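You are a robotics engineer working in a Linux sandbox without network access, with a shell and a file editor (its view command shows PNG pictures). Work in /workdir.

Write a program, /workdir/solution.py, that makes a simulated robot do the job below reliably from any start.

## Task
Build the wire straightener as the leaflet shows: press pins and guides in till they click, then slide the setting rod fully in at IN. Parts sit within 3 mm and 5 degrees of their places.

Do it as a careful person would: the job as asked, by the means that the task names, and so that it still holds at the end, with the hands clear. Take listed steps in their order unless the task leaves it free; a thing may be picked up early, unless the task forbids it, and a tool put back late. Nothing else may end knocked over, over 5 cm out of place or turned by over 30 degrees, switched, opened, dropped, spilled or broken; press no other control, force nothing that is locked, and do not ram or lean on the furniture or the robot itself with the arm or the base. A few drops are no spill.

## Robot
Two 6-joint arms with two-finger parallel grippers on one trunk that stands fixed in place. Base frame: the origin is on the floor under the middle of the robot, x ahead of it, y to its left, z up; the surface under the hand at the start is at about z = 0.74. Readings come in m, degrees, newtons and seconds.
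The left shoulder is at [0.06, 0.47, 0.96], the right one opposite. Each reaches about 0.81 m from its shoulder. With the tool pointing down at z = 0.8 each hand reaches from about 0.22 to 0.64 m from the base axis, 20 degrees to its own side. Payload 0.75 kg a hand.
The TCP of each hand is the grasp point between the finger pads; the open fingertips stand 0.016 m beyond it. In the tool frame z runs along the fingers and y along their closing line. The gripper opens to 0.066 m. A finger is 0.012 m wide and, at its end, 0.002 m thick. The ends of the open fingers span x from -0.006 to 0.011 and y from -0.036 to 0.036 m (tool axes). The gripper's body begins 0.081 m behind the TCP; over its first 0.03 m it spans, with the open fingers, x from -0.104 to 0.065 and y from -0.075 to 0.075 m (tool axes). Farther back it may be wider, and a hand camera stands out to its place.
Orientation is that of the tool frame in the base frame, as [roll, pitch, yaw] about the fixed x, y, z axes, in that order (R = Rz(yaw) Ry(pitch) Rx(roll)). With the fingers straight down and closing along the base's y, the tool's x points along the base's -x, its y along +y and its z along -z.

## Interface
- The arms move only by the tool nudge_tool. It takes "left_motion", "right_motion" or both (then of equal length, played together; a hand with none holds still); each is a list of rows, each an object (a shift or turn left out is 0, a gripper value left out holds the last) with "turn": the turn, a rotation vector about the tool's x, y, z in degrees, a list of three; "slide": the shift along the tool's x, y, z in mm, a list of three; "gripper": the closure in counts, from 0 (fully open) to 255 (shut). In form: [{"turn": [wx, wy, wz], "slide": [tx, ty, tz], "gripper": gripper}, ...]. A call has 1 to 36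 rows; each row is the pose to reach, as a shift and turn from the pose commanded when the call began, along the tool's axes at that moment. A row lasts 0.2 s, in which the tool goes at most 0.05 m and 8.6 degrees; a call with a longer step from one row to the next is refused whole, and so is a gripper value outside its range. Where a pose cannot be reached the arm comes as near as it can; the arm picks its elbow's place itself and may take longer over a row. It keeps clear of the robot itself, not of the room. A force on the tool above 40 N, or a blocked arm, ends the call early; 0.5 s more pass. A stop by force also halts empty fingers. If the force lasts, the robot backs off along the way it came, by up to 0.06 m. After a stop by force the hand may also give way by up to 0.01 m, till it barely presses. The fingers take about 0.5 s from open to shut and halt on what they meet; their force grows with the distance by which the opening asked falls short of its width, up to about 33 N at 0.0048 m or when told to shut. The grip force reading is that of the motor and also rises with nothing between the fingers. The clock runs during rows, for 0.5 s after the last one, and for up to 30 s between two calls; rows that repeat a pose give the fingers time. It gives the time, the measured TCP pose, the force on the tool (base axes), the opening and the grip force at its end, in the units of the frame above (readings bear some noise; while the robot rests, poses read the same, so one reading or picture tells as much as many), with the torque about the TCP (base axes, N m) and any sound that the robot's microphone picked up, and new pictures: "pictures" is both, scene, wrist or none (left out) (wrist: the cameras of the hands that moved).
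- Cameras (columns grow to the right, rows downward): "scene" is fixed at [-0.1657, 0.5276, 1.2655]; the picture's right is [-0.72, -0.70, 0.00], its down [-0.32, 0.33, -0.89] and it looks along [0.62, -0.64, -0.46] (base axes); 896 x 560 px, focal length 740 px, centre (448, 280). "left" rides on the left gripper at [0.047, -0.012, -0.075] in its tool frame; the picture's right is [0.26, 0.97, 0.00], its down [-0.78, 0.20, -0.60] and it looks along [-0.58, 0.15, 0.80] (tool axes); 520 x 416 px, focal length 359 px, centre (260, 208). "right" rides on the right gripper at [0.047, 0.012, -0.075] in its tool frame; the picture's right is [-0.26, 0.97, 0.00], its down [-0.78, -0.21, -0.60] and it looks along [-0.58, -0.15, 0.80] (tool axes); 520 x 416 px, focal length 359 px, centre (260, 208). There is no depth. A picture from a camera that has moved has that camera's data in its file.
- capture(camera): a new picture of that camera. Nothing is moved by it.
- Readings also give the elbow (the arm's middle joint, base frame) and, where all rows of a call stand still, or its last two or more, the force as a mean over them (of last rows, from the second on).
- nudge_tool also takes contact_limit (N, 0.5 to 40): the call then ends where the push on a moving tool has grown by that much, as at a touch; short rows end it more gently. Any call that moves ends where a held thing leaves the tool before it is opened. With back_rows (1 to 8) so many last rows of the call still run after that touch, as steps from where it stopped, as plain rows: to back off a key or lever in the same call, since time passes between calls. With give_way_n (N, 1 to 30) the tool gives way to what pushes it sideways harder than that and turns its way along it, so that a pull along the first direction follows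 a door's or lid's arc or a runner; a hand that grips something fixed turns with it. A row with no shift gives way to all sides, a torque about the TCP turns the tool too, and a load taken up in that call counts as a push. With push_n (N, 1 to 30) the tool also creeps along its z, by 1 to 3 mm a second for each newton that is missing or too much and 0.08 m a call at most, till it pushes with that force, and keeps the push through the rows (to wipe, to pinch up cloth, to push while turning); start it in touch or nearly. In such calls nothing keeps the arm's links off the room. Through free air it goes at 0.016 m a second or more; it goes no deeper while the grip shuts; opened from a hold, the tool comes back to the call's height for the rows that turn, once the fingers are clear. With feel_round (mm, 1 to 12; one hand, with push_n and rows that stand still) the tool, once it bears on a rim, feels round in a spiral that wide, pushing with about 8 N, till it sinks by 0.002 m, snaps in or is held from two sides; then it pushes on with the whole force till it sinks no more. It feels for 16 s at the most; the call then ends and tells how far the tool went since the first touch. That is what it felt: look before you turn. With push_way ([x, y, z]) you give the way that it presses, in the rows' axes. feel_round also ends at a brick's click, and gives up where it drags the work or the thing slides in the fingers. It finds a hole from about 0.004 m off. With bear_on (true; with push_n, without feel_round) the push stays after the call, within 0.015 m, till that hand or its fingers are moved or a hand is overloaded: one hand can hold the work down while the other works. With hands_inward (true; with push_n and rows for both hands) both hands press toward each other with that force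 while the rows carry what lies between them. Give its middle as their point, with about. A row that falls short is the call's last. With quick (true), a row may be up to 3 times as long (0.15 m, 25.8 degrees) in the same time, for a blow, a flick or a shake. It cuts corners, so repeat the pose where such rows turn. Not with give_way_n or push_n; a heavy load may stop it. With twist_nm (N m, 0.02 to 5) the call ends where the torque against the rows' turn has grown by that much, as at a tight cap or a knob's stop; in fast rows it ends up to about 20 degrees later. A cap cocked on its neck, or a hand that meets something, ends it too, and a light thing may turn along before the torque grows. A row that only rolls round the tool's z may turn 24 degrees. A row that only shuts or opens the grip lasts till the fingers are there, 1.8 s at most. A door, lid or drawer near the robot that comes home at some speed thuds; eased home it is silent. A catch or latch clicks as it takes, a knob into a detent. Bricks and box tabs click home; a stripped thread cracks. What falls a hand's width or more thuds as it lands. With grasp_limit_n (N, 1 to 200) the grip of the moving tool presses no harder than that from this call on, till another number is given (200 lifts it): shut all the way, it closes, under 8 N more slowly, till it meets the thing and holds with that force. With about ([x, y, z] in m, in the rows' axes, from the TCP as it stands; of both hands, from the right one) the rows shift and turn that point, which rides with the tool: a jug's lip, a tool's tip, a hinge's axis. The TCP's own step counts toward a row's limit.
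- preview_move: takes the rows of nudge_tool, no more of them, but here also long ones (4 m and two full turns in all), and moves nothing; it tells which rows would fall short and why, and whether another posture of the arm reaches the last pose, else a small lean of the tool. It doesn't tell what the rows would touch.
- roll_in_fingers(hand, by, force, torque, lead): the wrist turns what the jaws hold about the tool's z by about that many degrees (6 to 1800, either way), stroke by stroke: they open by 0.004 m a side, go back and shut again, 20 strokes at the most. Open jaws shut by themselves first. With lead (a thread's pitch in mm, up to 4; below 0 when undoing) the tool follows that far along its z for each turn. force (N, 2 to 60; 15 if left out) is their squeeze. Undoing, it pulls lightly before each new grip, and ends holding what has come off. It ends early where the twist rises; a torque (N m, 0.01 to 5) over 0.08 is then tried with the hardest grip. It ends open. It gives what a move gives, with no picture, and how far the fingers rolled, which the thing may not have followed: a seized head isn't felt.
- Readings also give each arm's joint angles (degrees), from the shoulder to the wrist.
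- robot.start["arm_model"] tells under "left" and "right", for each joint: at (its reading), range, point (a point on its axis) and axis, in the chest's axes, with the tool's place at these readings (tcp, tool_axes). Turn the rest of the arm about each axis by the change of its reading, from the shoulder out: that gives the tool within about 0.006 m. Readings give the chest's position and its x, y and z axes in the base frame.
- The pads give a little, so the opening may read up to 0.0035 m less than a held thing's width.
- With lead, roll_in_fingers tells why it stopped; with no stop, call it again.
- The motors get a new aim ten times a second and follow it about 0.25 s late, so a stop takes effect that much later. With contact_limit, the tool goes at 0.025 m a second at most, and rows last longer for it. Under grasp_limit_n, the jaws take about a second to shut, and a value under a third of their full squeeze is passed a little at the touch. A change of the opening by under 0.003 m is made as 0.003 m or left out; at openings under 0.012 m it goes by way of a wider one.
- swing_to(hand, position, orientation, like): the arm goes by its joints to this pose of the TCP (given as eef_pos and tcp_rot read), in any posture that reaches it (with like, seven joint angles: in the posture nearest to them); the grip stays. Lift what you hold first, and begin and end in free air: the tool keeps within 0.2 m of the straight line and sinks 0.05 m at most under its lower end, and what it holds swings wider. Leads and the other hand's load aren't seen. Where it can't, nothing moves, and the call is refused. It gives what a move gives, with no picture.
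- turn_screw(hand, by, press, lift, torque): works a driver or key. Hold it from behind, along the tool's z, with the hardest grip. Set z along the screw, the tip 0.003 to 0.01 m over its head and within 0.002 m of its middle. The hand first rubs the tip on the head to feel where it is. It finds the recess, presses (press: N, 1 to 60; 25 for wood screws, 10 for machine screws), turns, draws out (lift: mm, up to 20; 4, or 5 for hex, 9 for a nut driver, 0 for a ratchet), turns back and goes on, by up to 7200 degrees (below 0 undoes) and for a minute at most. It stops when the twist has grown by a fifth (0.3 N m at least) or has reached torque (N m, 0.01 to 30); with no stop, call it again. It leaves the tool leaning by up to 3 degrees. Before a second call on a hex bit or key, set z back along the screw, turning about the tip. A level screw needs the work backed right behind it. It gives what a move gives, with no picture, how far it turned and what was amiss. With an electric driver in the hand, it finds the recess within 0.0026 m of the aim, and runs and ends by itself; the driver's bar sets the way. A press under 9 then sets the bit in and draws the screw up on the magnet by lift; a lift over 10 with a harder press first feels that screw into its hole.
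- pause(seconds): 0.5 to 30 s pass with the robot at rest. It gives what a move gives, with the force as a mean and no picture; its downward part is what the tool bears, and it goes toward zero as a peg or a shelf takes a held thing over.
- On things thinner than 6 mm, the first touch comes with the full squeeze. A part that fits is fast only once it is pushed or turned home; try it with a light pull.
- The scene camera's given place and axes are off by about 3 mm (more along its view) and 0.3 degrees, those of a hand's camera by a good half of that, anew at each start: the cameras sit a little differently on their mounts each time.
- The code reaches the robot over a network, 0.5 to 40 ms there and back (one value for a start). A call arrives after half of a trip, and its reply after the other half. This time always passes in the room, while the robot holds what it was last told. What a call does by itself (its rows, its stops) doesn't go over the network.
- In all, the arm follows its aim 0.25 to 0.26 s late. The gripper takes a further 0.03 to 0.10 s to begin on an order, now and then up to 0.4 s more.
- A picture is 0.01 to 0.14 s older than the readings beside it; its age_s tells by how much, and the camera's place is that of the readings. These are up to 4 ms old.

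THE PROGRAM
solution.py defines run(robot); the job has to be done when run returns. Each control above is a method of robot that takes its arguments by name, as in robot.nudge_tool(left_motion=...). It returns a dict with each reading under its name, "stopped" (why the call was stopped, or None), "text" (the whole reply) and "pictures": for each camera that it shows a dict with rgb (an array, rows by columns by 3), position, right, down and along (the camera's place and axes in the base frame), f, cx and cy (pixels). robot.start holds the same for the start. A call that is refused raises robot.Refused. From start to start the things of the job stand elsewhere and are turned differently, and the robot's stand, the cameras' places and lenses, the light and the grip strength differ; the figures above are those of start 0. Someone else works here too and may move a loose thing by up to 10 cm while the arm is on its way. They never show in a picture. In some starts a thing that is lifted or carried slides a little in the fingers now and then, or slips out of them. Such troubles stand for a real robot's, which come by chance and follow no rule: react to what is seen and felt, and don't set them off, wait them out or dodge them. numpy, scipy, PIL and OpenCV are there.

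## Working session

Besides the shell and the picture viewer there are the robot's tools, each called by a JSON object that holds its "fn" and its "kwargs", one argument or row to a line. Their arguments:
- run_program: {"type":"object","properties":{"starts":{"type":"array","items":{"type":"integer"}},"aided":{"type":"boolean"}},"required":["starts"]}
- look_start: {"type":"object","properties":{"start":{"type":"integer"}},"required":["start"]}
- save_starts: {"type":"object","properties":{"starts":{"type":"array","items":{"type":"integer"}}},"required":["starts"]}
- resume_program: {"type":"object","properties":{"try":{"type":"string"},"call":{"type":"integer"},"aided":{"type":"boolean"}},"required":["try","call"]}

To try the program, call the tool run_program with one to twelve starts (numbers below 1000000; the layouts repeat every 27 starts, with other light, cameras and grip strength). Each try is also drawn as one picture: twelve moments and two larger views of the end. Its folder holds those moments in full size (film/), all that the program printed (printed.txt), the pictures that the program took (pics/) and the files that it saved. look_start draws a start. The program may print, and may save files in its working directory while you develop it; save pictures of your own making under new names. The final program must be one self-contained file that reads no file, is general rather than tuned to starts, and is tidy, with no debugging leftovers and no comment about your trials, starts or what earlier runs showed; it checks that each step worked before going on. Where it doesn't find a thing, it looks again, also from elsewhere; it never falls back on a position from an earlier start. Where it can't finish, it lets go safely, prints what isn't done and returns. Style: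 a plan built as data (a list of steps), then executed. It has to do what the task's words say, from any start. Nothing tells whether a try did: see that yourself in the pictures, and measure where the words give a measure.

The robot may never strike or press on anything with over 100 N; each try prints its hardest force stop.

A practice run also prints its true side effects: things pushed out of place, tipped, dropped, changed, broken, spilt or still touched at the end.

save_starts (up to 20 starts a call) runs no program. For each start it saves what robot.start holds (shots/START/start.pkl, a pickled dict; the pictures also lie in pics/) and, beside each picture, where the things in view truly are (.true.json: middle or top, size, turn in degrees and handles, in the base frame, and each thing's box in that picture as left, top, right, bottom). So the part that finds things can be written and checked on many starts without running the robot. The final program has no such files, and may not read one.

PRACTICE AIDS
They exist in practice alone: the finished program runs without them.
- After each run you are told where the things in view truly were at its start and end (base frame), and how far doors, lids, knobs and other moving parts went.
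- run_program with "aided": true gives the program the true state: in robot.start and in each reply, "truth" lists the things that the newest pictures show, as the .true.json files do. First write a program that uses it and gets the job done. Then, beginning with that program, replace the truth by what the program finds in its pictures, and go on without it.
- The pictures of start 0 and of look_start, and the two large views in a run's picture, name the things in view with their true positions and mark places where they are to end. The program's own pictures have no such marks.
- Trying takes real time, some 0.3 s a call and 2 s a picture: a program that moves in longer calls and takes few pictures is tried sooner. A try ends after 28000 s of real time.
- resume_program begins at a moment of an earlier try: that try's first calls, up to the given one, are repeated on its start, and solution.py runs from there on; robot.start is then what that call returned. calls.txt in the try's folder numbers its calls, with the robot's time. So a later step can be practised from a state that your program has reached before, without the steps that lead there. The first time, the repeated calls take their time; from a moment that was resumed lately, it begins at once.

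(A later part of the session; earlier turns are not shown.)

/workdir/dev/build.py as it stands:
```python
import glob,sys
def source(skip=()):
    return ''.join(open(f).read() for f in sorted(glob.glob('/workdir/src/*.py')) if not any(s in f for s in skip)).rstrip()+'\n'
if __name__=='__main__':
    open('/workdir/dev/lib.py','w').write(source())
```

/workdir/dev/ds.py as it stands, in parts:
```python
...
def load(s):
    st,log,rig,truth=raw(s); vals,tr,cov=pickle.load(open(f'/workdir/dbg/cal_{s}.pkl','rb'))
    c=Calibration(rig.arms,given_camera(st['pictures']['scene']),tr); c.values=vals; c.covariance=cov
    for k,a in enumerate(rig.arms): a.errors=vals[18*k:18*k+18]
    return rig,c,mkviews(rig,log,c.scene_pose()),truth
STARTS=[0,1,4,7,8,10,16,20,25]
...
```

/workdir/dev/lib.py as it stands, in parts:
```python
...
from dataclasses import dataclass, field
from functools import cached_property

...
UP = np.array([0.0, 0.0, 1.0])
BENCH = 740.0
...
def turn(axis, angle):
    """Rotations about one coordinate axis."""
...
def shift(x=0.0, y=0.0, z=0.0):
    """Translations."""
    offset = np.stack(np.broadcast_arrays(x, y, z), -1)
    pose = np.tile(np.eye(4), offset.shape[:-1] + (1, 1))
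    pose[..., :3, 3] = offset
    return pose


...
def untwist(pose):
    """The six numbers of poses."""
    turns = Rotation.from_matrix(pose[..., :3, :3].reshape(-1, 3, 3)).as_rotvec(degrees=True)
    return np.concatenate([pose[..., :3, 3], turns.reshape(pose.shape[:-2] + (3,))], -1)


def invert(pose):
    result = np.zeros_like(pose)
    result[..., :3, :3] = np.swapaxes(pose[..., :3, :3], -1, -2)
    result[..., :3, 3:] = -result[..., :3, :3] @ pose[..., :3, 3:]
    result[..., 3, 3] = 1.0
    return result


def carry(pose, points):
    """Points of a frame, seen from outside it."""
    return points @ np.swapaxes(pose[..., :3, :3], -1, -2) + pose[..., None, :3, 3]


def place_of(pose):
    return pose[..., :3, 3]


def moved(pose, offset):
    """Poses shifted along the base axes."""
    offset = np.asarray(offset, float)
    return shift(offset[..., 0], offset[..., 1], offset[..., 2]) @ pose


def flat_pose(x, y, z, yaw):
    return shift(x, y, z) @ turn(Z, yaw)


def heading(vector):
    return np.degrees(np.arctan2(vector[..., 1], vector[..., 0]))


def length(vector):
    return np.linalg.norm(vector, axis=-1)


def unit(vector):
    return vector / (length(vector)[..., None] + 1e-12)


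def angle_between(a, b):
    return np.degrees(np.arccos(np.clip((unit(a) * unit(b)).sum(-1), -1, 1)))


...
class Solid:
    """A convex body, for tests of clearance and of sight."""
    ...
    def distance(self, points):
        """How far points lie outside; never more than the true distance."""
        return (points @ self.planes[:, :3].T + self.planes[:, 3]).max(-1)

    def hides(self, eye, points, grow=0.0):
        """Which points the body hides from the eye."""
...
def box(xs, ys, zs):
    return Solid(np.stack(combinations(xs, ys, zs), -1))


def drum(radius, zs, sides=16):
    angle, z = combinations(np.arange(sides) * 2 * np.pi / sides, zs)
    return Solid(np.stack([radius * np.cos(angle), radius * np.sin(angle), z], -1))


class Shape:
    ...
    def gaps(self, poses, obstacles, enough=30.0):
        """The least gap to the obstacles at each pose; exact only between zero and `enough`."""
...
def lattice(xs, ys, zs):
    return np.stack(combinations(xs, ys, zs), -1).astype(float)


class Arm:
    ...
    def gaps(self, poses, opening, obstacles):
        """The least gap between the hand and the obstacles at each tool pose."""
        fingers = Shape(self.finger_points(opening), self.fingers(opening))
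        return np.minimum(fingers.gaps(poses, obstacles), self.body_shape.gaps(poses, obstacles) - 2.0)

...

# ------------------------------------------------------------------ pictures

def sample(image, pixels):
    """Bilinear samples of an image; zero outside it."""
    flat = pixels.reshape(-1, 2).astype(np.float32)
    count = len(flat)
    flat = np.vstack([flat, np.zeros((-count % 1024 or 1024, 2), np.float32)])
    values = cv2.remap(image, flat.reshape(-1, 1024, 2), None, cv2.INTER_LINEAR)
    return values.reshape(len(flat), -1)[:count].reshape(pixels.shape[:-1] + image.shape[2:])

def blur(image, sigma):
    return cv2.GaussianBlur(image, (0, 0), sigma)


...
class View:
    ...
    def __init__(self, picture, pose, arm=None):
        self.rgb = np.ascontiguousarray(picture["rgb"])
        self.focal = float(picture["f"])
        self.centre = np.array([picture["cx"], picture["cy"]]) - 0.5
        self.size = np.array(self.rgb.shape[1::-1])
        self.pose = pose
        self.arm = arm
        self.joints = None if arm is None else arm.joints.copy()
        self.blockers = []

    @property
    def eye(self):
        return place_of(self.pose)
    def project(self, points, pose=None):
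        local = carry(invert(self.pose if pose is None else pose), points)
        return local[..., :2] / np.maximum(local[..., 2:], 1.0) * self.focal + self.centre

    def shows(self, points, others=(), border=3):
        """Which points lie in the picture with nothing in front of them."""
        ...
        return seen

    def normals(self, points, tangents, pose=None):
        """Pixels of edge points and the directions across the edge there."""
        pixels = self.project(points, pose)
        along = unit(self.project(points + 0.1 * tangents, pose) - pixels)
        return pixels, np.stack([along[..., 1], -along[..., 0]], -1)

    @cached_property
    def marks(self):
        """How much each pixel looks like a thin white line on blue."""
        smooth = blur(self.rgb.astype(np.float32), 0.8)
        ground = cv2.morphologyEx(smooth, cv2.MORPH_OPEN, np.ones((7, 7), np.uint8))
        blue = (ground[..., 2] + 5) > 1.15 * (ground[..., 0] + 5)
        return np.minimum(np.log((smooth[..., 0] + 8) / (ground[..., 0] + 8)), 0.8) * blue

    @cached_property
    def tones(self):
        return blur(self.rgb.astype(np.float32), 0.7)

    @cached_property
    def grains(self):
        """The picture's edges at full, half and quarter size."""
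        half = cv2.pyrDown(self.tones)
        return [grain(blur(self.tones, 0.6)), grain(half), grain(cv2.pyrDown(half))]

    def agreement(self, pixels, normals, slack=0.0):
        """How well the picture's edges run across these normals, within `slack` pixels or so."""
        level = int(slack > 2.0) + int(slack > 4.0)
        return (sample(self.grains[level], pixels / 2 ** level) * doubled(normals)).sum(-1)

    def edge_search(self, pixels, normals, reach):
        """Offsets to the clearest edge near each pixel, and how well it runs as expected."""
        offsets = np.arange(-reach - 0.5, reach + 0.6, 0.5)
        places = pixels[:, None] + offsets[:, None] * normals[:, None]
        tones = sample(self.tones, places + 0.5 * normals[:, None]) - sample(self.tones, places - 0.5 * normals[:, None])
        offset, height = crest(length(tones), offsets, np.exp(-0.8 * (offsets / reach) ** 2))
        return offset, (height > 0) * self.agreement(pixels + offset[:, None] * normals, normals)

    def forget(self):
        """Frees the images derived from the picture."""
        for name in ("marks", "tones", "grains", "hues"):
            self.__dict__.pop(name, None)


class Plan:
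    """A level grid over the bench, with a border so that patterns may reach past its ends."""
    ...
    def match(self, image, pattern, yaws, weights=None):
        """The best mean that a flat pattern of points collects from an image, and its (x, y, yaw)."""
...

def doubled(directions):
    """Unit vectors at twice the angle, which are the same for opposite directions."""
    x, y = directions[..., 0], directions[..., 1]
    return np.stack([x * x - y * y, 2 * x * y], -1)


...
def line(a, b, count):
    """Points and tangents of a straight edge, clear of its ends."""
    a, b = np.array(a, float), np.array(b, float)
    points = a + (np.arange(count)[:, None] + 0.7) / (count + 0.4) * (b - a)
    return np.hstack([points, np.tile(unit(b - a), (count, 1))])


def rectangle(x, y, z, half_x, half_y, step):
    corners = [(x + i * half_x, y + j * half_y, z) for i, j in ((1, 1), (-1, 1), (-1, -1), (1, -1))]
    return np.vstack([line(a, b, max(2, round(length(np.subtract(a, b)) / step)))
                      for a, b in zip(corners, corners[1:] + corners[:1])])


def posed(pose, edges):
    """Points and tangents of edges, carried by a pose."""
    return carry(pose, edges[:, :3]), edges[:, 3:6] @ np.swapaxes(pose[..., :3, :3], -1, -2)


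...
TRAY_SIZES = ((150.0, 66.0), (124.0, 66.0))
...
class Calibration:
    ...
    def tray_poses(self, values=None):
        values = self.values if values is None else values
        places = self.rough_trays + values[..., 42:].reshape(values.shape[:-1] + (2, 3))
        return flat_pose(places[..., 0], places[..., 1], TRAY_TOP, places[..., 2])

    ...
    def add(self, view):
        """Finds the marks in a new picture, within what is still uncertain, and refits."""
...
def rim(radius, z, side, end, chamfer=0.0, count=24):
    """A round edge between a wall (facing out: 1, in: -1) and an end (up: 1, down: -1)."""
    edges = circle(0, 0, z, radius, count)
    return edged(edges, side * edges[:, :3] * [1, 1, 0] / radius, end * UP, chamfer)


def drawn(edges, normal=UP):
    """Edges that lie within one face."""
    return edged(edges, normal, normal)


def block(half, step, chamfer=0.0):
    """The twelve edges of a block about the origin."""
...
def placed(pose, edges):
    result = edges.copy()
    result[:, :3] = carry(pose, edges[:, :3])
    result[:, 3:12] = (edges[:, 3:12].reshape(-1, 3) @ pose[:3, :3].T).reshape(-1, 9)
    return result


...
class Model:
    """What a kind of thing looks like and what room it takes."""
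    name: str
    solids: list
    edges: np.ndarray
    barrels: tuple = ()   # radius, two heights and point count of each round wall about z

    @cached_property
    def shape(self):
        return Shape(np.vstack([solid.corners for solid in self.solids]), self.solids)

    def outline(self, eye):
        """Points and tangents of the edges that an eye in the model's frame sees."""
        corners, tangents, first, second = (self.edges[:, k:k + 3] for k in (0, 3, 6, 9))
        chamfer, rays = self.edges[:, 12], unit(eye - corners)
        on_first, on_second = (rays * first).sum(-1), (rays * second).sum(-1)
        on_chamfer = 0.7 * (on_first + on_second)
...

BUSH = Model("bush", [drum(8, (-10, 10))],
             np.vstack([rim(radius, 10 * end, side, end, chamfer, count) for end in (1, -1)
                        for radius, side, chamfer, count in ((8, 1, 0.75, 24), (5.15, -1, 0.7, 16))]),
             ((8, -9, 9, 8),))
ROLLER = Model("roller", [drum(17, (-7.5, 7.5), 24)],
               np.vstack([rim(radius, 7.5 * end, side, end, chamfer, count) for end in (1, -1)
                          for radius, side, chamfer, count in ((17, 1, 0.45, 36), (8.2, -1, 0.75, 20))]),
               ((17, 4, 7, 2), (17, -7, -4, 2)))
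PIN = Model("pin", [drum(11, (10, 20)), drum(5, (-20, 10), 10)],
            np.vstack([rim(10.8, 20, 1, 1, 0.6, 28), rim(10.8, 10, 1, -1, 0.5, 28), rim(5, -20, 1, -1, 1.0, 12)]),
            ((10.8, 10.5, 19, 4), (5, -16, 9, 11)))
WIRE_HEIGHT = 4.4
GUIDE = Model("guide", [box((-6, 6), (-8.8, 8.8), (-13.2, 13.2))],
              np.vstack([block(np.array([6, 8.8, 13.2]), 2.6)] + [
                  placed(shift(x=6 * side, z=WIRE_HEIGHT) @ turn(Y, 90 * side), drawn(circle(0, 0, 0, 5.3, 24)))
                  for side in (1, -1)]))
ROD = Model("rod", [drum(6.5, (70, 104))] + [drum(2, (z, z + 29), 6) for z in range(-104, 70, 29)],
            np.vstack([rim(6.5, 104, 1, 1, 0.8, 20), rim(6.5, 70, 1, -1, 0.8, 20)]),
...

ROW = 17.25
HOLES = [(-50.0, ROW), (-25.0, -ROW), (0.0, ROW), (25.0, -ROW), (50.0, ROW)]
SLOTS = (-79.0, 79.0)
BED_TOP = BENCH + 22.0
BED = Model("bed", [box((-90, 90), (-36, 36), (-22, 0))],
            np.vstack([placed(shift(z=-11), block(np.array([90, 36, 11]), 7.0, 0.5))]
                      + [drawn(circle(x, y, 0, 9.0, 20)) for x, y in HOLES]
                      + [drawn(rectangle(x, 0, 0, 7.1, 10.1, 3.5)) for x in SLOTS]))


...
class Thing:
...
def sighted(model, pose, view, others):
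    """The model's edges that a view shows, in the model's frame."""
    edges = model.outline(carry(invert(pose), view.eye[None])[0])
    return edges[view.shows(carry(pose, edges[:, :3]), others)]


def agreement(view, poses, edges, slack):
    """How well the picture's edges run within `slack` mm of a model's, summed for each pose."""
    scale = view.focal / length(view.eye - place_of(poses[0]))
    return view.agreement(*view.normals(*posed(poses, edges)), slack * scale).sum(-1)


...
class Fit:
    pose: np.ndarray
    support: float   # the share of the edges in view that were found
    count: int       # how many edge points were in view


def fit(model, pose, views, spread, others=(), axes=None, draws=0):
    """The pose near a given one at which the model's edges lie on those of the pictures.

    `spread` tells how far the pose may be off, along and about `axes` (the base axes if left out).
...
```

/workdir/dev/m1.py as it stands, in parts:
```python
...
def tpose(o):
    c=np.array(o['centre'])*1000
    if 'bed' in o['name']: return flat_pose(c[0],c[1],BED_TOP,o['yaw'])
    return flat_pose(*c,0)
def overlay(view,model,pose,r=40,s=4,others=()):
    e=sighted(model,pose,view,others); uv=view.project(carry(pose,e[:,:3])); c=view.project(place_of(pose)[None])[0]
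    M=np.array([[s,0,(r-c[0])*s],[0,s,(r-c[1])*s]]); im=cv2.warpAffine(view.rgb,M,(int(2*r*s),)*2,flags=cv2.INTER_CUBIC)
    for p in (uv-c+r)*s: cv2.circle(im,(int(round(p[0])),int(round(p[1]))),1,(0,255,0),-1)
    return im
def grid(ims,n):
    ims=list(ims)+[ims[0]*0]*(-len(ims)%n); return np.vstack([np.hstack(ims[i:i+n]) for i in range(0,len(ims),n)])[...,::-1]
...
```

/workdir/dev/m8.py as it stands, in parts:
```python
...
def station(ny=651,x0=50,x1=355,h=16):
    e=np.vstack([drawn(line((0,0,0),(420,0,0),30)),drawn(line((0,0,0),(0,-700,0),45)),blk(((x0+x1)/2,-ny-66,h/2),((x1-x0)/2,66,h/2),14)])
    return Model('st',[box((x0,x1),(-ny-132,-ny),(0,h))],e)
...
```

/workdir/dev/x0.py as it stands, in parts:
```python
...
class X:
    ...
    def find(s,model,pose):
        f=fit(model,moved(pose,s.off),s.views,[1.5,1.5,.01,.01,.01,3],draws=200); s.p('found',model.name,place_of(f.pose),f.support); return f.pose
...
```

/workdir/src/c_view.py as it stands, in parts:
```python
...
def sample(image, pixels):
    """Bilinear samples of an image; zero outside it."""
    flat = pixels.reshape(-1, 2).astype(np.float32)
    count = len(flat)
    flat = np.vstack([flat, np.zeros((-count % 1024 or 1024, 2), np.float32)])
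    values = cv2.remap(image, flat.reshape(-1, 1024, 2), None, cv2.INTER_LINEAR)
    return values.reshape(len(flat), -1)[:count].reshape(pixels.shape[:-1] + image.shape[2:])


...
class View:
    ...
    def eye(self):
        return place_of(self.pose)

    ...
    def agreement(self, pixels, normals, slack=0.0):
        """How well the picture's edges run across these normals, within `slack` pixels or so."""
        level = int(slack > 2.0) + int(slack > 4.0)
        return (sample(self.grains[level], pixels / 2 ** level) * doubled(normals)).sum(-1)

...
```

View /workdir/dbg/a.png

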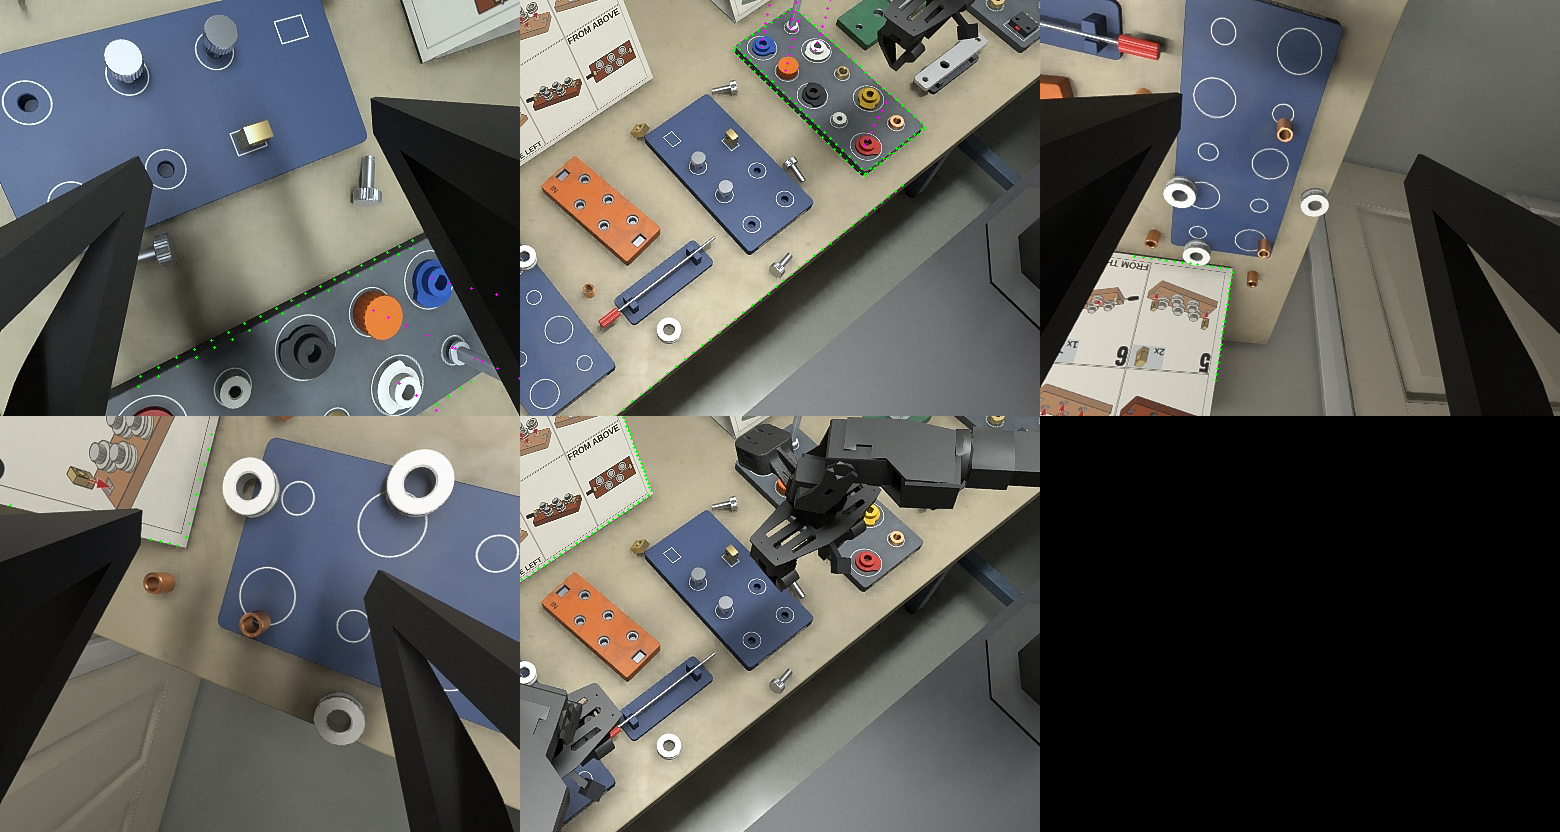

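```bash
cd /workdir; export OMP_NUM_THREADS=1 OPENBLAS_NUM_THREADS=1
python3 - <<'E'
import re
p='src/c_view.py'; s=open(p).read()
s=s.replace('''# ------------------------------------------------------------------ pictures
''','''# ------------------------------------------------------------------ pictures

# Colours against that of the bench: warmth, greenness and the spreads of both.
PAINTS = {"bench": (0.0, 0.0, 0.06, 0.014), "blue": (-0.62, -0.048, 0.11, 0.016),
          "orange": (0.75, -0.14, 0.28, 0.026), "bronze": (0.5, -0.075, 0.25, 0.03),
          "brass": (0.35, 0.05, 0.25, 0.026), "plain": (-0.27, -0.02, 0.12, 0.02),
          "red": (1.0, -0.6, 0.4, 0.2)}

''',1)
s=s.replace('''        self.blockers = []

    @property''','''        self.blockers = []
        self.tint = np.zeros(2)

    @property''')
s=s.replace('''    @cached_property
    def grains(self):''','''    @cached_property
    def hues(self):
        """Warmth and greenness at half size."""
        red, green, blue = cv2.split(cv2.log(cv2.pyrDown(self.rgb.astype(np.float32)) + 6.0))
        return cv2.merge([red - blue, green - 0.6 * red - 0.4 * blue])

    @cached_property
    def paints(self):
        """The number of the likeliest paint at half size; zero where the robot is in the way."""
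        table = np.array(list(PAINTS.values()), np.float32)
        misfit = ((self.hues - self.tint.astype(np.float32))[:, :, None] - table[:, :2]) / table[:, 2:]
        paints = 1 + (3 * np.log1p((misfit ** 2).sum(-1) / 4) + np.log(table[:, 2:].prod(-1))).argmin(-1)
        rows, columns = np.mgrid[4:self.size[1]:8, 4:self.size[0]:8]
        rays = np.stack([columns - self.centre[0], rows - self.centre[1], 0 * rows + self.focal], -1)
        ends = carry(self.pose, 1000.0 * unit(rays.reshape(-1, 3)))
        hidden = np.any([solid.hides(self.eye, ends, 1.0) for solid in self.blockers], 0)
        hidden = cv2.resize(hidden.reshape(rows.shape).astype(np.uint8), paints.shape[::-1])
        return (paints * (hidden == 0)).astype(np.uint8)

    def paint_at(self, points):
        return sample(self.paints, np.rint(self.project(points) / 2))

    @cached_property
    def grains(self):''')
s=s.replace('("marks", "tones", "grains", "hues")','("marks", "tones", "grains", "hues", "paints")')
s=s.replace('''def doubled(directions):''','''def painted(views, points, paints):
    """For each paint, the share of the views that see it at each point."""
    seen = np.array([view.paint_at(points) for view in views])
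    count = (seen > 0).sum(0) + 0.25
    return [((seen == 1 + list(PAINTS).index(paint)).sum(0) / count).astype(np.float32) for paint in paints]


def doubled(directions):''')
open(p,'w').write(s)

p='src/e_models.py'; s=open(p).read()
s=s.replace('''    barrels: tuple = ()   # radius, two heights and point count of each round wall about z
''','''    barrels: tuple = ()   # radius, two heights and point count of each round wall about z
    paint: str = ""
    rests: tuple = ()     # ways to lie on a level top: height, tilt, roll, and the yaw that repeats it
''')
s=s.replace('''             ((8, -9, 9, 8),))''','''             ((8, -9, 9, 8),), "bronze", ((10, 0, 0, 1), (8, 90, 0, 180)))''')
s=s.replace('''               ((17, 4, 7, 2), (17, -7, -4, 2)))''','''               ((17, 4, 7, 2), (17, -7, -4, 2)), "plain",
               ((7.5, 0, 0, 1), (17, 90, 0, 180), (15, 30, 0, 360), (17, 42, 0, 360)))''')
s=s.replace('''            ((10.8, 10.5, 19, 4), (5, -16, 9, 11)))''','''            ((10.8, 10.5, 19, 4), (5, -16, 9, 11)), "plain", ((8.8, 79, 0, 360), (8, 0, 0, 1), (20, 180, 0, 1)))''')
s=s.replace('''                  for side in (1, -1)]))
ROD''','''                  for side in (1, -1)]), (), "brass",
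              ((6, 90, 0, 360), (13.2, 0, 0, 180), (8.8, 90, 90, 360), (13.2, 180, 0, 180)))
ROD''')
a=s.index('ROD = Model'); b=s.index('ROW = 17.25')
s=s[:a]+'''ROD_TIP = 191.0
ROD = Model("rod", [drum(6.5, (-17, 17))] + [drum(2, (z, z + 29), 6) for z in np.arange(-ROD_TIP, -17, 29)],
            np.vstack([rim(6.5, 17, 1, 1, 0.8, 20), rim(6.5, -17, 1, -1, 0.8, 20)]),
            ((6.5, -16, 16, 10), (2, -179, -18, 30)), "red", ((30, 90, 0, 360), (6.5, 88.5, 0, 360)))

'''+s[b:]
s=s.replace('''                      + [drawn(rectangle(x, 0, 0, 7.1, 10.1, 3.5)) for x in SLOTS]))
''','''                      + [drawn(rectangle(x, 0, 0, 7.1, 10.1, 3.5)) for x in SLOTS]), (), "orange")
TRAYS = [blocks("tray", [((-x, x), (-y, y), (-16, 0))], 10.0) for x, y in TRAY_SIZES]
STAND = blocks("stand", [((-72, 72), (-24, 24), (0, 8)), ((53, 62), (-12, 12), (8, 32)),
                         ((-62, -53), (-12, 12), (8, 32))], 5.0)
STAND.paint = "blue"

# The bench from its near left corner, with the next station's tray, parts and leaflet.
STATION = blocks("station", [((50, 350), (-785, -653), (0, 16))], 14.0)
STATION.edges = np.vstack([STATION.edges, drawn(line((0, 0, 0), (420, 0, 0), 30)),
                           drawn(line((0, 0, 0), (0, -700, 0), 45))])
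STATION.solids += [box((0, 900), (-1500, 0), (-200, 0)), box((58, 342), (-1100, -663), (16, 48)),
                   box((295, 350), (-778, -728), (16, 155)), box((385, 600), (-1200, -685), (0, 270))]
LEAFLET = Model("leaflet",
                [Solid([[x, y, z] for y in (-211, 211) for x, z in ((-3, 0), (-3, 4), (146, 263), (200, 0))])],
                placed(shift(z=4.5) @ turn(Y, 29.5), drawn(np.vstack(
                    [line((0, -210, 0), (0, 210, 0), 30)]
                    + [line((0, y, 0), (0, y, 150), 20) for y in (-210, 210)]), (-1.0, 0.0, 0.0))))
''')
s=s.replace('''BUSH = Model(''','''def blocks(name, extents, step):
    """A model made of boxes."""
    edges = [placed(shift(*np.mean(extent, 1)), block(np.diff(extent)[:, 0] / 2, step)) for extent in extents]
    return Model(name, [box(*extent) for extent in extents], np.vstack(edges))


BUSH = Model(''',1)
s=s.replace('''    count: int       # how many edge points were in view
''','''    count: int       # how many edge points were in view

    @property
    def merit(self):
        return (self.support - 0.3) * np.sqrt(self.count)
''')
open(p,'w').write(s)
E
cat > src/h_find.py <<'E'


# ------------------------------------------------------------------ finding things

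KIT = {BUSH: 5, ROLLER: 5, PIN: 5, GUIDE: 2, ROD: 1}
FOUND = 0.48   # the support from which a fit counts


def best_views(views, point, others, count):
    """The nearest, steepest views that show a point."""
    probes = point + lattice((-8, 8), (-8, 8), (4,))
    views = sorted(views, key=lambda view: length(view.eye - point) / view.focal / (0.6 + unit(view.eye - point)[Z]))
    return list(islice((view for view in views if view.shows(probes, others).sum() >= 3), count))


def scan(model, pose, views, others, offsets, slack):
    """How well the model's edges agree with the views when it is shifted by each offset."""
    total, count = np.zeros(len(offsets)), 0
    for view in views:
        edges = sighted(model, pose, view, others)
        if len(edges) >= 6:
            thinning = 1 + len(edges) // 60
            points, tangents = posed(pose, edges[::thinning])
            scale = view.focal / length(view.eye - place_of(pose))
            normals = view.normals(points, tangents)[1]
            total += thinning * view.agreement(view.project(points + offsets[:, None]), normals, slack * scale).sum(-1)
            count += thinning * len(points)
    return (total - 0.1 * count) / np.sqrt(count + 30)


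def square(reach, step):
    steps = np.arange(-(reach // step), reach // step + 1) * step
    return lattice(steps, steps, [0])


class Scene:
    """What stands and lies where."""

    def __init__(self, trays):
        self.trays = [Thing(model, pose) for model, pose in zip(TRAYS, trays)]
        self.middle = place_of(trays).mean(0) * [1, 1, 0] + BENCH * UP
        self.station = self.leaflet = self.stand = self.bed = None
        self.loose = []
        self.fitted = {}   # seat -> the part's pose in the bed's frame

    def things(self):
        known = self.trays + [self.station, self.leaflet, self.stand, self.bed] + self.loose
        return ([thing for thing in known if thing is not None]
                + [Thing(seat.model, self.bed.pose @ pose) for seat, pose in self.fitted.items()])

    def solids(self, *without):
        return [solid for thing in self.things() if thing not in without for solid in thing.solids]

    def near(self, point, reach, *without):
        return [solid for solid in self.solids(*without) if solid.distance(point) < reach]

    def ground(self, points):
        """The height of the top that a part would lie on at each point."""
        heights = np.full(points.shape[:-1], BENCH)
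        for thing in self.trays + [self.stand, self.bed]:
            if thing is not None:
                top = thing.solids[0].corners[:, Z].max()
                over = thing.solids[0].distance(points * [1, 1, 0] + (top - 1) * UP) < 0
                heights[over] = np.maximum(heights[over], top)
        return heights

    def ours(self, points, margin):
        """Which points lie over this station's part of the bench, by a margin."""
        level = points * [1, 1, 0] + BENCH * UP
        x, y, _ = np.moveaxis(carry(invert(self.station.pose), level), -1, 0)
        return ((x > margin) & (x < 500 - margin) & (y < -margin) & (y > -650 + max(margin, 0))
                & (self.leaflet.solids[0].distance(level) > max(margin, 3.0)))

    def find_furniture(self, model, views, offset, reach, yaws):
        """The bench or the leaflet, which stand somewhere about the trays."""
        poses, offsets = flat_pose(*(self.middle + offset), yaws), square(reach, 5.0)
        others = self.solids()
        scores = np.array([scan(model, pose, views, others, offsets, 6.0) for pose in poses])
        i, j = np.unravel_index(scores.argmax(), scores.shape)
        found = fit(model, moved(poses[i], offsets[j]), views, (4, 4, 0, 0, 0, 1), others, draws=300)
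        return Thing(model, found.pose) if found.support > 0.4 else None

    def find_block(self, model, views, z):
        """The bed or the rod's stand, by its paint and outline."""
        plan = Plan(self.middle[X] + np.array([-170, 170]), self.middle[Y] + np.array([-260, 260]), 4.0, 110.0)
        corners = model.solids[0].corners
        points = plan.points(z + corners[:, Z].max())
        share, = painted(views, points, [model.paint])
        for tray in self.trays:
            share[tray.solids[0].distance(points * [1, 1, 0] + (BENCH + 8) * UP) < 4] = 0.0
        half = corners.max(0)
        inside = lattice(np.linspace(-1, 1, 15) * (half[X] - 4), np.linspace(-1, 1, 5) * (half[Y] - 4), [0])
        around = rectangle(0, 0, 0, half[X] + 7, half[Y] + 7, 14)[:, :3]
        weights = np.concatenate([np.ones(len(inside)), -np.ones(len(around))])
        _, (x, y, yaw) = plan.match(share, np.vstack([inside, around]), np.arange(0.0, 180.0, 3.0), weights)
        others = self.near(np.array([x, y, BENCH]), 150.0, self.bed)
        found = max((fit(model, flat_pose(x, y, z, yaw + turned), views, (4, 4, 0, 0, 0, 2), others, draws=400)
                     for turned in (0, 180)), key=lambda found: found.merit)
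        return Thing(model, found.pose) if found.support > 0.4 else None

    def rest_poses(self, model, point):
        """The ways in which a part may lie near a point."""
        step = np.degrees(4.0 / max(length(model.shape.points).max(), 15.0))
        for ground in np.unique(self.ground(point + square(18, 9.0))):
            for height, tilt, roll, period in model.rests:
                for yaw in np.linspace(0, period, int(np.ceil(period / step)), endpoint=False):
                    yield flat_pose(point[X], point[Y], ground + height, yaw) @ turn(Y, tilt) @ turn(Z, roll)

    def identify(self, models, point, views, others):
        """The kind and pose of the part that best explains the pictures near a point."""
        views, offsets = best_views(views, point, others, 5), square(15, 3.0)
        guesses = []
        for model in models:
            for pose in self.rest_poses(model, point):
                scores = scan(model, pose, views[:3], (), offsets, 2.0)
                guesses.append((scores.max(), model, moved(pose, offsets[scores.argmax()])))
        guesses.sort(key=lambda guess: -guess[0])
        fits = [(model, fit(model, pose, views, (1.5, 1.5, 1, 4, 4, 4), others, draws=160))
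                for score, model, pose in guesses[:4] if score > max(0.7 * guesses[0][0], 0.8)]
        return max(fits, key=lambda pair: pair[1].merit, default=(None, Fit(None, 0.0, 0)))

    def find_parts(self, models, views, middle, reach):
        """Parts within reach of a point that aren't on the map yet, the surest first."""
        plan = Plan(middle[X] + np.array([-1, 1]) * min(reach, 300), middle[Y] + np.array([-reach, reach]), 3.0, 0)
        points = plan.points(0.0)
        points[..., Z] = self.ground(points)
        paints = list(dict.fromkeys(model.paint for model in models))
        shares = np.max([painted(views, points + height * UP, paints) for height in (8, 18, 28)], 0)
        shares = np.array([blur(share, 1.3) for share in shares]) * self.ours(points, -8.0)

        def cover(thing):
            for solid in thing.solids:
                shares[:, solid.distance(points * [1, 1, 0] + solid.centre[Z] * UP) < 6.0] = 0.0

        for thing in self.things():
            if thing.model in KIT:
                cover(thing)
        finds = []
        for _ in range(45):
            k, i, j = np.unravel_index(shares.argmax(), shares.shape)
            if shares[k, i, j] < 0.3:
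                break
            point = points[i, j] + 10.0 * UP
            model, found = self.identify([model for model in models if model.paint == paints[k]],
                                         point, views, self.near(point, 70.0))
            DEBUG.append((paints[k],point,shares[k,i,j],model and model.name,found))
            shares[k, length(points - points[i, j]) < 14.0] = 0.0
            if found.support > FOUND:
                finds.append((found.merit, Thing(model, found.pose)))
                if found.support > FOUND + 0.1:
                    cover(finds[-1][1])
        return [thing for _, thing in sorted(finds, key=lambda find: -find[0])]

    def missing(self, model):
        return KIT[model] - sum(thing.model is model for thing in self.things())

    def adopt(self, candidates):
        """Puts found parts on the map, as far as the kit has such parts and there is room."""
        for thing in candidates:
            if self.missing(thing.model) > 0 and thing.model.shape.gaps(
                    thing.pose[None], self.near(thing.place, 60.0, *self.trays))[0] > -2.9:
                self.loose.append(thing)
DEBUG=[]
E
sed -i 's/^from functools import cached_property/from functools import cached_property\nfrom itertools import islice/' src/a_geometry.py
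cd dev; python3 build.py; cat > f1.py <<'E'
from m1 import *
import lib,sys
def tint(views,mid):
    g=mid+lattice(np.arange(-160,170,12),np.arange(-110,111,12),[0])
    for arm in {v.arm for v in views}:
        vs=[v for v in views if v.arm is arm]; h=np.vstack([sample(v.hues,v.project(g[v.shows(g)])/2) for v in vs]); m=np.median(h,0)
        for _ in range(3): m=np.median(h[(abs(h-m)<[.15,.04]).all(-1)],0)
        for v in vs: v.tint=m
def mapit(c,views):
    T=[time.time()]; sc=Scene(c.tray_poses()); tint(views,sc.middle)
    sc.station=sc.find_furniture(STATION,views,(-190,305,0),50,np.arange(-2,2.1,1)); T.append(time.time())
    sc.leaflet=sc.find_furniture(LEAFLET,views,(200,0,0),80,np.arange(-9,9.1,1.5)); T.append(time.time())
    sc.bed=sc.find_block(BED,views,BED_TOP); sc.stand=sc.find_block(STAND,views,BENCH); T.append(time.time())
    lib.DEBUG.clear(); sc.adopt(sc.find_parts(list(KIT),views,sc.middle,400)); T.append(time.time()); return sc,np.diff(T)
if __name__=='__main__':
  for s in list(map(int,sys.argv[2:])) or STARTS:
    rig,c,views,truth=load(s); sc,T=mapit(c,views); pickle.dump(([(t.model.name,t.pose) for t in sc.things()]),open(f'../dbg/map_{s}.pkl','wb'))
    P=tpose([o for o in truth if 'bed' in o['name']][0]); off=sc.bed.place-place_of(P)
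    print(s,T,'bed',untwist(invert(P)@sc.bed.pose)[[0,1,5]],'st',(sc.station.place-sc.middle)[:2],'lf',(sc.leaflet.place-sc.middle)[:2],'%.0f'%heading(sc.leaflet.pose[:3,0]),'stand',(sc.stand.place-sc.middle)[:2],len(lib.DEBUG),'missing',[sc.missing(m) for m in KIT])
    for t in sc.loose:
        p=t.place if t.model is not ROD else carry(t.pose,np.array([[0,0,-87.]]))[0]
        o=min((o for o in truth if t.model.name in o['name'].split()),key=lambda o:length(np.array(o['centre'])*1000+off-p)); e=p-np.array(o['centre'])*1000-off
        tl=angle_between(t.pose[:3,2],UP); dt=min(abs(tl-o['tilt']),abs(180-tl-o['tilt']) if t.model in(BUSH,ROLLER) else 999)
        if length(e)>2.2 or dt>4: print('   ',t.model.name,p,e,'%.0f %d'%(tl,o['tilt']))
    if sys.argv[1]=='v':
        for k,p,sh,m,f in lib.DEBUG: print('     ',k,p,'%.2f'%sh,m,'%.2f %d %.1f'%(f.support,f.count,f.merit),f.pose is not None and any(np.allclose(f.pose,t.pose) for t in sc.loose))
E
python3 f1.py v 1
```

```text
Traceback (most recent call last):
  File "/workdir/dev/f1.py", line 17, in <module>
    rig,c,views,truth=load(s); sc,T=mapit(c,views); pickle.dump(([(t.model.name,t.pose) for t in sc.things()]),open(f'../dbg/map_{s}.pkl','wb'))
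                                    ~~~~~^^^^^^^^^
  File "/workdir/dev/f1.py", line 14, in mapit
    lib.DEBUG.clear(); sc.adopt(sc.find_parts(list(KIT),views,sc.middle,400)); T.append(time.time()); return sc,np.diff(T)
                                ~~~~~~~~~~~~~^^^^^^^^^^^^^^^^^^^^^^^^^^^^^^^
  File "/workdir/dev/lib.py", line 1182, in find_parts
    shares = np.array([blur(share, 1.3) for share in shares]) * self.ours(points, -8.0)
                                                                ~~~~~~~~~^^^^^^^^^^^^^^
  File "/workdir/dev/lib.py", line 1125, in ours
    & (self.leaflet.solids[0].distance(level) > max(margin, 3.0)))
       ^^^^^^^^^^^^^^^^^^^
AttributeError: 'NoneType' object has no attribute 'solids'
```

```bash
cd /workdir; export OMP_NUM_THREADS=1 OPENBLAS_NUM_THREADS=1
sed -i 's/for y in (-211, 211) for x, z in ((-3, 0), (-3, 4), (146, 263), (200, 0))/for y in (-210, 210) for x, z in ((0, 0), (0, 4.5), (146, 262.5), (200, 0))/' src/e_models.py; cd dev; python3 build.py; python3 f1.py v 1
```

```text
1 [ 1.26  1.08  3.34 42.84] bed [-1.   -2.65  0.46] st [-191.8   303.78] lf [200.19   0.37] 0 stand [-86.14  -0.3 ] 45 missing [2, 0, 0, 2, 0]
    pin [ 507.43 -209.37  763.94] [62.81 -0.13 -0.06] 0 0
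    roller [310.05 173.45 750.84] [ 1.42 -0.31  3.84] 15 0
      plain [630.54 102.4  766.  ] 0.97 roller 0.90 249 9.5 True
      brass [ 615.54 -182.6   750.  ] 0.97 guide 0.40 353 1.8 False
      plain [ 444.54 -209.6   766.  ] 0.96 pin 0.79 228 7.3 True
      plain [ 507.54 -209.6   766.  ] 0.96 pin 0.78 232 7.4 True
      plain [537.54  87.4  766.  ] 0.96 roller 0.86 323 10.1 True
      plain [ 585.54 -344.6   750.  ] 0.94 pin 0.60 344 5.6 True
      bronze [693.54 189.4  750.  ] 0.94 bush 0.76 304 7.9 True
      bronze [639.54  48.4  750.  ] 0.93 bush 0.77 327 8.5 True
      plain [678.54 123.4  750.  ] 0.93 pin 0.80 73 4.3 False
      red [396.54  39.4  750.  ] 0.93 rod 0.58 381 5.4 True
      plain [ 420.54 -323.6   750.  ] 0.92 pin 0.57 312 4.8 True
      plain [ 555.54 -398.6   750.  ] 0.92 None 0.00 0 -0.0 False
      plain [ 609.54 -398.6   750.  ] 0.92 None 0.00 0 -0.0 False
      plain [678.54  75.4  750.  ] 0.91 roller 0.32 372 0.4 False
      plain [ 678.54 -224.6   750.  ] 0.91 None 0.00 0 -0.0 False
      plain [678.54  96.4  750.  ] 0.91 roller 0.37 333 1.3 False
      plain [ 570.54 -398.6   750.  ] 0.91 None 0.00 0 -0.0 False
      plain [528.54 228.4  750.  ] 0.91 roller 0.90 315 10.6 True
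      plain [ 540.54 -398.6   750.  ] 0.91 None 0.00 0 -0.0 False
      plain [ 594.54 -398.6   750.  ] 0.91 None 0.00 0 -0.0 False
      plain [ 354.54 -398.6   750.  ] 0.90 None 0.00 0 -0.0 False
      plain [ 375.54 -398.6   750.  ] 0.90 None 0.00 0 -0.0 False
      plain [678.54  60.4  750.  ] 0.90 roller 0.33 370 0.5 False
      bronze [609.54 189.4  766.  ] 0.90 bush 0.81 282 8.6 True
      plain [345.54 -17.6  750.  ] 0.90 roller 0.86 307 9.9 True
      plain [ 309.54 -197.6   750.  ] 0.89 pin 0.74 346 8.3 True
      plain [ 525.54 -398.6   750.  ] 0.89 None 0.00 0 -0.0 False
      plain [ 393.54 -398.6   750.  ] 0.89 None 0.00 0 -0.0 False
      plain [ 408.54 -398.6   750.  ] 0.88 None 0.00 0 -0.0 False
      plain [678.54 138.4  750.  ] 0.88 pin 0.43 216 1.9 False
      plain [678.54  21.4  750.  ] 0.88 pin 0.35 189 0.7 False
      plain [ 510.54 -398.6   750.  ] 0.87 None 0.00 0 -0.0 False
      plain [ 678.54 -239.6   750.  ] 0.86 None 0.00 0 -0.0 False
      plain [309.54 162.4  750.  ] 0.86 roller 0.85 169 7.2 True
      plain [ 777.54 -266.6   750.  ] 0.86 None 0.00 0 -0.0 False
      plain [ 468.54 -398.6   750.  ] 0.86 None 0.00 0 -0.0 False
      plain [ 678.54 -203.6   750.  ] 0.86 None 0.00 0 -0.0 False
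      plain [ 435.54 -398.6   750.  ] 0.85 None 0.00 0 -0.0 False
      plain [ 486.54 -398.6   750.  ] 0.85 None 0.00 0 -0.0 False
      plain [678.54  42.4  750.  ] 0.85 roller 0.33 370 0.5 False
      plain [ 453.54 -398.6   750.  ] 0.85 None 0.00 0 -0.0 False
      plain [ 624.54 -398.6   750.  ] 0.84 None 0.00 0 -0.0 False
      plain [678.54 -29.6  750.  ] 0.83 pin 0.50 73 1.7 False
      plain [615.54 -38.6  772.  ] 0.83 pin 0.44 140 1.7 False
      plain [ 405.54 -323.6   750.  ] 0.83 pin 0.45 295 2.6 False
```

```bash
cd /workdir; export OMP_NUM_THREADS=1 OPENBLAS_NUM_THREADS=1
python3 - <<'E'
p='src/h_find.py'; s=open(p).read()
a=s.index('def scan('); b=s.index('def square(')
s=s[:a]+'''@cache
def sketch(model, direction):
    """Some of a small model's edges as seen from a direction, and how many each stands for."""
    edges = model.outline(250.0 * unit(np.array(direction, float)))
    thinning = 1 + len(edges) // 40
    return edges[::thinning], thinning


def scan(model, poses, offsets, views, slack):
    """How well the model's edges agree with the views at each pose, shifted by each offset."""
    total, count = 0.0, 0
    middle = place_of(poses).mean(0)
    for view in views:
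        eyes = carry(invert(poses), view.eye[None])[:, 0]
        sketches = [sketch(model, tuple(direction)) for direction in np.rint(6 * unit(eyes))]
        points, tangents = map(np.vstack, zip(*(posed(pose, edges) for pose, (edges, _) in zip(poses, sketches))))
        pixels, normals = (array.astype(np.float32) for array in view.normals(points, tangents))
        if model in KIT:
            pixels = pixels + (view.project(middle + offsets) - view.project(middle[None])).astype(np.float32)[:, None]
        else:
            pixels = view.project(points + offsets[:, None])
        sizes, weights = np.array([(len(edges), thinning) for edges, thinning in sketches]).T
        scores = view.agreement(pixels, normals, slack * view.focal / length(view.eye - middle))
        total += np.add.reduceat(scores, np.cumsum(sizes) - sizes, axis=1) * weights
        count += sizes * weights
    return ((total - 0.1 * count) / np.sqrt(count)).T


'''+s[b:]
a=s.index('        others = self.solids()\n        scores'); b=s.index('        i, j = np.unravel_index(scores')
s=s[:a]+'''        others = self.solids()
        scores = np.zeros((len(poses), len(offsets)))
        for view in views:
            edges = sighted(model, poses[len(poses) // 2], view, others)[::2]
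            for score, pose in zip(scores, poses):
                points, tangents = posed(pose, edges)
                score += view.agreement(view.project(points + offsets[:, None]),
                                        view.normals(points, tangents)[1], 6.0).sum(-1)
'''+s[b:]
s=s.replace('''        if model in KIT:
            pixels = pixels + (view.project(middle + offsets) - view.project(middle[None])).astype(np.float32)[:, None]
        else:
            pixels = view.project(points + offsets[:, None])
''','''        shifts = (view.project(middle + offsets) - view.project(middle[None])).astype(np.float32)
''').replace("scores = view.agreement(pixels, normals, slack","scores = view.agreement(pixels + shifts[:, None], normals, slack")
a=s.index('    def rest_poses'); b=s.index('    def find_parts')
s=s[:a]+'''    def identify(self, models, point, views, others):
        """The kind and pose of the part that best explains the pictures near a point."""
        views, offsets = best_views(views, point, others, 5), square(15, 3.0)
        grounds = np.unique(self.ground(point + square(24, 8.0)))
        guesses = []
        for model in models if views else ():
            step = np.degrees(4.0 / max(length(model.shape.points).max(), 15.0))
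            for (height, tilt, roll, period), ground in product(model.rests, grounds):
                yaws = np.linspace(0, period, int(np.ceil(period / step)), endpoint=False)
                poses = flat_pose(point[X], point[Y], ground + height, yaws) @ turn(Y, tilt) @ turn(Z, roll)
                scores = scan(model, poses, offsets, views[:3], 2.0)
                i, j = np.unravel_index(scores.argmax(), scores.shape)
                guesses.append((scores[i, j], model, moved(poses[i], offsets[j]), 10 < tilt < 70))
        guesses.sort(key=lambda guess: -guess[0])
        best = None, Fit(None, 0.0, 0)
        for score, model, pose, leaning in guesses[:4]:
            if score > max(0.75 * guesses[0][0], 1.0):
                found = fit(model, pose, views, LEANING if leaning else LYING, others, draws=120)
                found.support -= 0.07 * leaning
                best = max(best, (model, found), key=lambda pair: pair[1].merit)
        return best

'''+s[b:]
s=s.replace('''FOUND = 0.48   # the support from which a fit counts
''','''FOUND = 0.48   # the support from which a fit counts
LYING, LEANING = (1.5, 1.5, 0.3, 0.7, 0.7, 4), (1.5, 1.5, 1.5, 5, 5, 4)   # spreads about a first guess
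''')
s=s.replace('''        shares = np.max([painted(views, points + height * UP, paints) for height in (8, 18, 28)], 0)
        shares = np.array([blur(share, 1.3) for share in shares]) * self.ours(points, -8.0)
''','''        shares = np.max([self.painted(views, points + height * UP, paints) for height in (7, 17, 28)], 0)
        shares = np.array([blur(share, 1.3) for share in shares]) * self.ours(points, -5.0)
''')
s=s.replace("share, = painted(","share, = self.painted(")
s=s.replace('''    def find_furniture(''','''    def painted(self, views, points, paints):
        """For each paint, the share of the views that see it at each point with our bench behind it."""
        seen = np.array([view.paint_at(points) for view in views])
        for view, paint in zip(views, seen):
            rays = points[paint > 1] - view.eye
            paint[paint > 1] *= self.ours(view.eye + rays * (BENCH - view.eye[Z]) / rays[:, Z:], 2.0)
        count = (seen > 0).sum(0) + 0.5
        return [((seen == 1 + list(PAINTS).index(paint)).sum(0) / count).astype(np.float32) for paint in paints]

    def find_furniture(''')
open(p,'w').write(s)
p='src/c_view.py'; s=open(p).read()
a=s.index('def painted('); b=s.index('def doubled'); s=s[:a]+s[b:]
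s=s.replace('''        return (sample(self.grains[level], pixels / 2 ** level) * doubled(normals)).sum(-1)''','''        seen, wanted = sample(self.grains[level], pixels / 2 ** level), doubled(normals)
        return seen[..., 0] * wanted[..., 0] + seen[..., 1] * wanted[..., 1]''')
s=s.replace('''    flat = pixels.reshape(-1, 2).astype(np.float32)
    count = len(flat)
    flat = np.vstack([flat, np.zeros((-count % 1024 or 1024, 2), np.float32)])
''','''    count = pixels.size // 2
    flat = np.zeros((count + 1024 - count % 1024, 2), np.float32)
    flat[:count] = pixels.reshape(-1, 2)
''')
open(p,'w').write(s)
E
sed -i 's/^from functools import cached_property/from functools import cache, cached_property/; s/^from itertools import islice/from itertools import islice, product/' src/a_geometry.py
cd dev; python3 build.py; python3 f1.py v 1 | cut -c1-150 | grep -v True
```

```text
1 [ 1.91  1.08  4.92 21.36] bed [-1.   -2.65  0.46] st [-191.8   303.78] lf [200.19   0.37] 0 stand [-86.14  -0.3 ] 45 missing [0, 0, 0, 1, 0]
    pin [ 507.46 -209.44  763.98] [62.84 -0.2  -0.02] 0 0Traceback (most recent call last):
  File "/workdir/dev/f1.py", line 22, in <module>
    o=min((o for o in truth if t.model.name in o['name'].split()),key=lambda o:length(np.array(o['centre'])*1000+off-p)); e=p-np.array(o['centre'])*1000-off
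ValueError: min() iterable argument is empty
```

```bash
cd /workdir/dev; export OMP_NUM_THREADS=1 OPENBLAS_NUM_THREADS=1
python3 - <<'E'
s=open('f1.py').read()
s=s.replace("key=lambda o:length(np.array(o['centre'])*1000+off-p)); e=","key=lambda o:length(np.array(o['centre'])*1000+off-p),default=dict(centre=[0,0,0],tilt=0)); e=")
s=s.replace("if length(e)>2.2 or dt>4:","if length(e)<30 and (length(e)>2.2 or dt>4):")
open('f1.py','w').write(s)
E
python3 -m cProfile -s cumtime f1.py v 1 | cut -c1-130 | grep -v True | head -62
cat > f2.py <<'E'
from m1 import *
import sys
s=int(sys.argv[1]); rig,c,views,truth=load(s); p=np.array(list(map(float,sys.argv[2:5])))
M={m.name:m for m in KIT}; things=[Thing(M[n],P) for n,P in pickle.load(open(f'../dbg/map_{s}.pkl','rb')) if n in M]; t=min(things,key=lambda t:length(t.place-p))
ims=[overlay(v,t.model,t.pose if length(t.place-p)<15 else shift(*p),40,3) if length(t.place-p)<15 else overlay(v,Model('',[],drawn(line((0,0,0),(0,0,.1),1))),shift(*p),40,3) for v in best_views(views,p,(),6)]
cv2.imwrite('../dbg/a.png',grid(ims,6))
E
python3 f2.py 1 615 -182 750
```

```text
1 [ 2.8   1.34  5.74 23.25] bed [-1.   -2.65  0.46] st [-191.8   303.78] lf [200.19   0.37] 0 stand [-86.14  -0.3 ] 45 missing [0,
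      brass [ 615.54 -182.6   750.  ] 0.94 guide 0.36 340 1.1 False
      bronze [693.54 189.4  750.  ] 0.90 bush 0.76 314 8.2 False
      plain [ 420.54 -323.6   750.  ] 0.89 None 0.00 0 -0.0 False
      plain [ 405.54 -323.6   750.  ] 0.81 pin 0.48 284 3.0 False
      plain [618.54 -38.6  772.  ] 0.81 pin 0.34 156 0.5 False
      bronze [450.54  36.4  750.  ] 0.79 bush 0.76 293 7.8 False
      plain [591.54 -59.6  772.  ] 0.77 roller 0.30 142 0.0 False
      plain [564.54 -29.6  772.  ] 0.76 roller 0.32 152 0.2 False
      plain [513.54 -35.6  772.  ] 0.75 roller 0.40 213 1.4 False
      plain [543.54 -68.6  772.  ] 0.73 roller 0.38 104 0.8 False
      plain [495.54 -74.6  772.  ] 0.72 None 0.00 0 -0.0 False
      plain [ 768.54 -266.6   750.  ] 0.71 None 0.00 0 -0.0 False
      red [396.54  54.4  750.  ] 0.70 rod 0.58 334 5.2 False
      plain [462.54 -59.6  772.  ] 0.70 roller 0.39 255 1.4 False
      plain [615.54 102.4  766.  ] 0.69 pin 0.37 336 1.2 False
      plain [660.54 120.4  750.  ] 0.69 roller 0.60 278 5.0 False
      bronze [681.54 180.4  750.  ] 0.68 bush 0.76 314 8.2 False
      brass [ 600.54 -179.6   750.  ] 0.68 guide 0.40 202 1.4 False
      plain [627.54  87.4  766.  ] 0.66 roller 0.45 295 2.6 False
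      plain [ 723.54 -266.6   750.  ] 0.64 None 0.00 0 -0.0 False
      plain [ 783.54 -269.6   750.  ] 0.64 None 0.00 0 -0.0 False
      brass [ 612.54 -167.6   750.  ] 0.58 guide 0.34 362 0.8 False
      plain [ 492.54 -272.6   766.  ] 0.54 pin 0.33 382 0.6 False
      plain [ 417.54 -308.6   766.  ] 0.54 pin 0.47 264 2.8 False
      brass [ 597.54 -179.6   766.  ] 0.53 guide 0.37 205 0.9 False
      plain [ 393.54 -314.6   750.  ] 0.52 None 0.00 0 -0.0 False
      plain [ 738.54 -266.6   750.  ] 0.52 None 0.00 0 -0.0 False
      plain [513.54 231.4  750.  ] 0.52 None 0.00 0 -0.0 False
         6053970 function calls (6039141 primitive calls) in 34.400 seconds

   Ordered by: cumulative time

   ncalls  tottime  percall  cumtime  percall filename:lineno(function)
    383/1    0.011    0.000   34.402   34.402 {built-in method builtins.exec}
        1    0.001    0.001   34.402   34.402 f1.py:1(<module>)
        1    0.000    0.000   33.132   33.132 f1.py:9(mapit)
        1    0.054    0.054   23.212   23.212 lib.py:1196(find_parts)
       45    0.031    0.001   21.707    0.482 lib.py:1174(identify)
       92    0.176    0.002   19.279    0.210 lib.py:846(fit)
      722    0.034    0.000   11.743    0.016 lib.py:859(edges_at)
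     4530    0.103    0.000   10.899    0.002 lib.py:823(sighted)
      346    1.753    0.005    7.146    0.021 lib.py:1072(scan)
     5172    1.733    0.000    6.920    0.001 lib.py:416(shows)
        2    0.004    0.002    5.744    2.872 lib.py:1156(find_block)
     6058    0.921    0.000    5.495    0.001 lib.py:478(agreement)
     5331    1.407    0.000    4.823    0.001 lib.py:728(outline)
        2    0.109    0.055    4.008    2.004 lib.py:1141(find_furniture)
     1706    0.003    0.000    3.820    0.002 {built-in method builtins.max}
        6    0.000    0.000    3.814    0.636 lib.py:1170(<genexpr>)
    33878    2.503    0.000    3.715    0.000 lib.py:136(hides)
    26060    1.495    0.000    3.598    0.000 lib.py:412(project)
      477    0.010    0.000    3.555    0.007 {built-in method builtins.sum}
     1798    0.017    0.000    3.545    0.002 lib.py:877(<genexpr>)
    12322    0.549    0.000    3.138    0.000 lib.py:371(sample)
   101/77    0.002    0.000    3.133    0.041 functools.py:1009(__get__)
     1528    0.032    0.000    3.014    0.002 lib.py:829(agreement)
   141012    0.311    0.000    2.937    0.000 lib.py:97(length)
     6058    0.202    0.000    2.894    0.000 lib.py:432(normals)
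   257802    2.861    0.000    2.861    0.000 {method 'reduce' of 'numpy.ufunc' objects}
       56    0.006    0.000    2.618    0.047 __init__.py:1(<module>)
   141012    1.275    0.000    2.588    0.000 _linalg.py:2623(norm)
```

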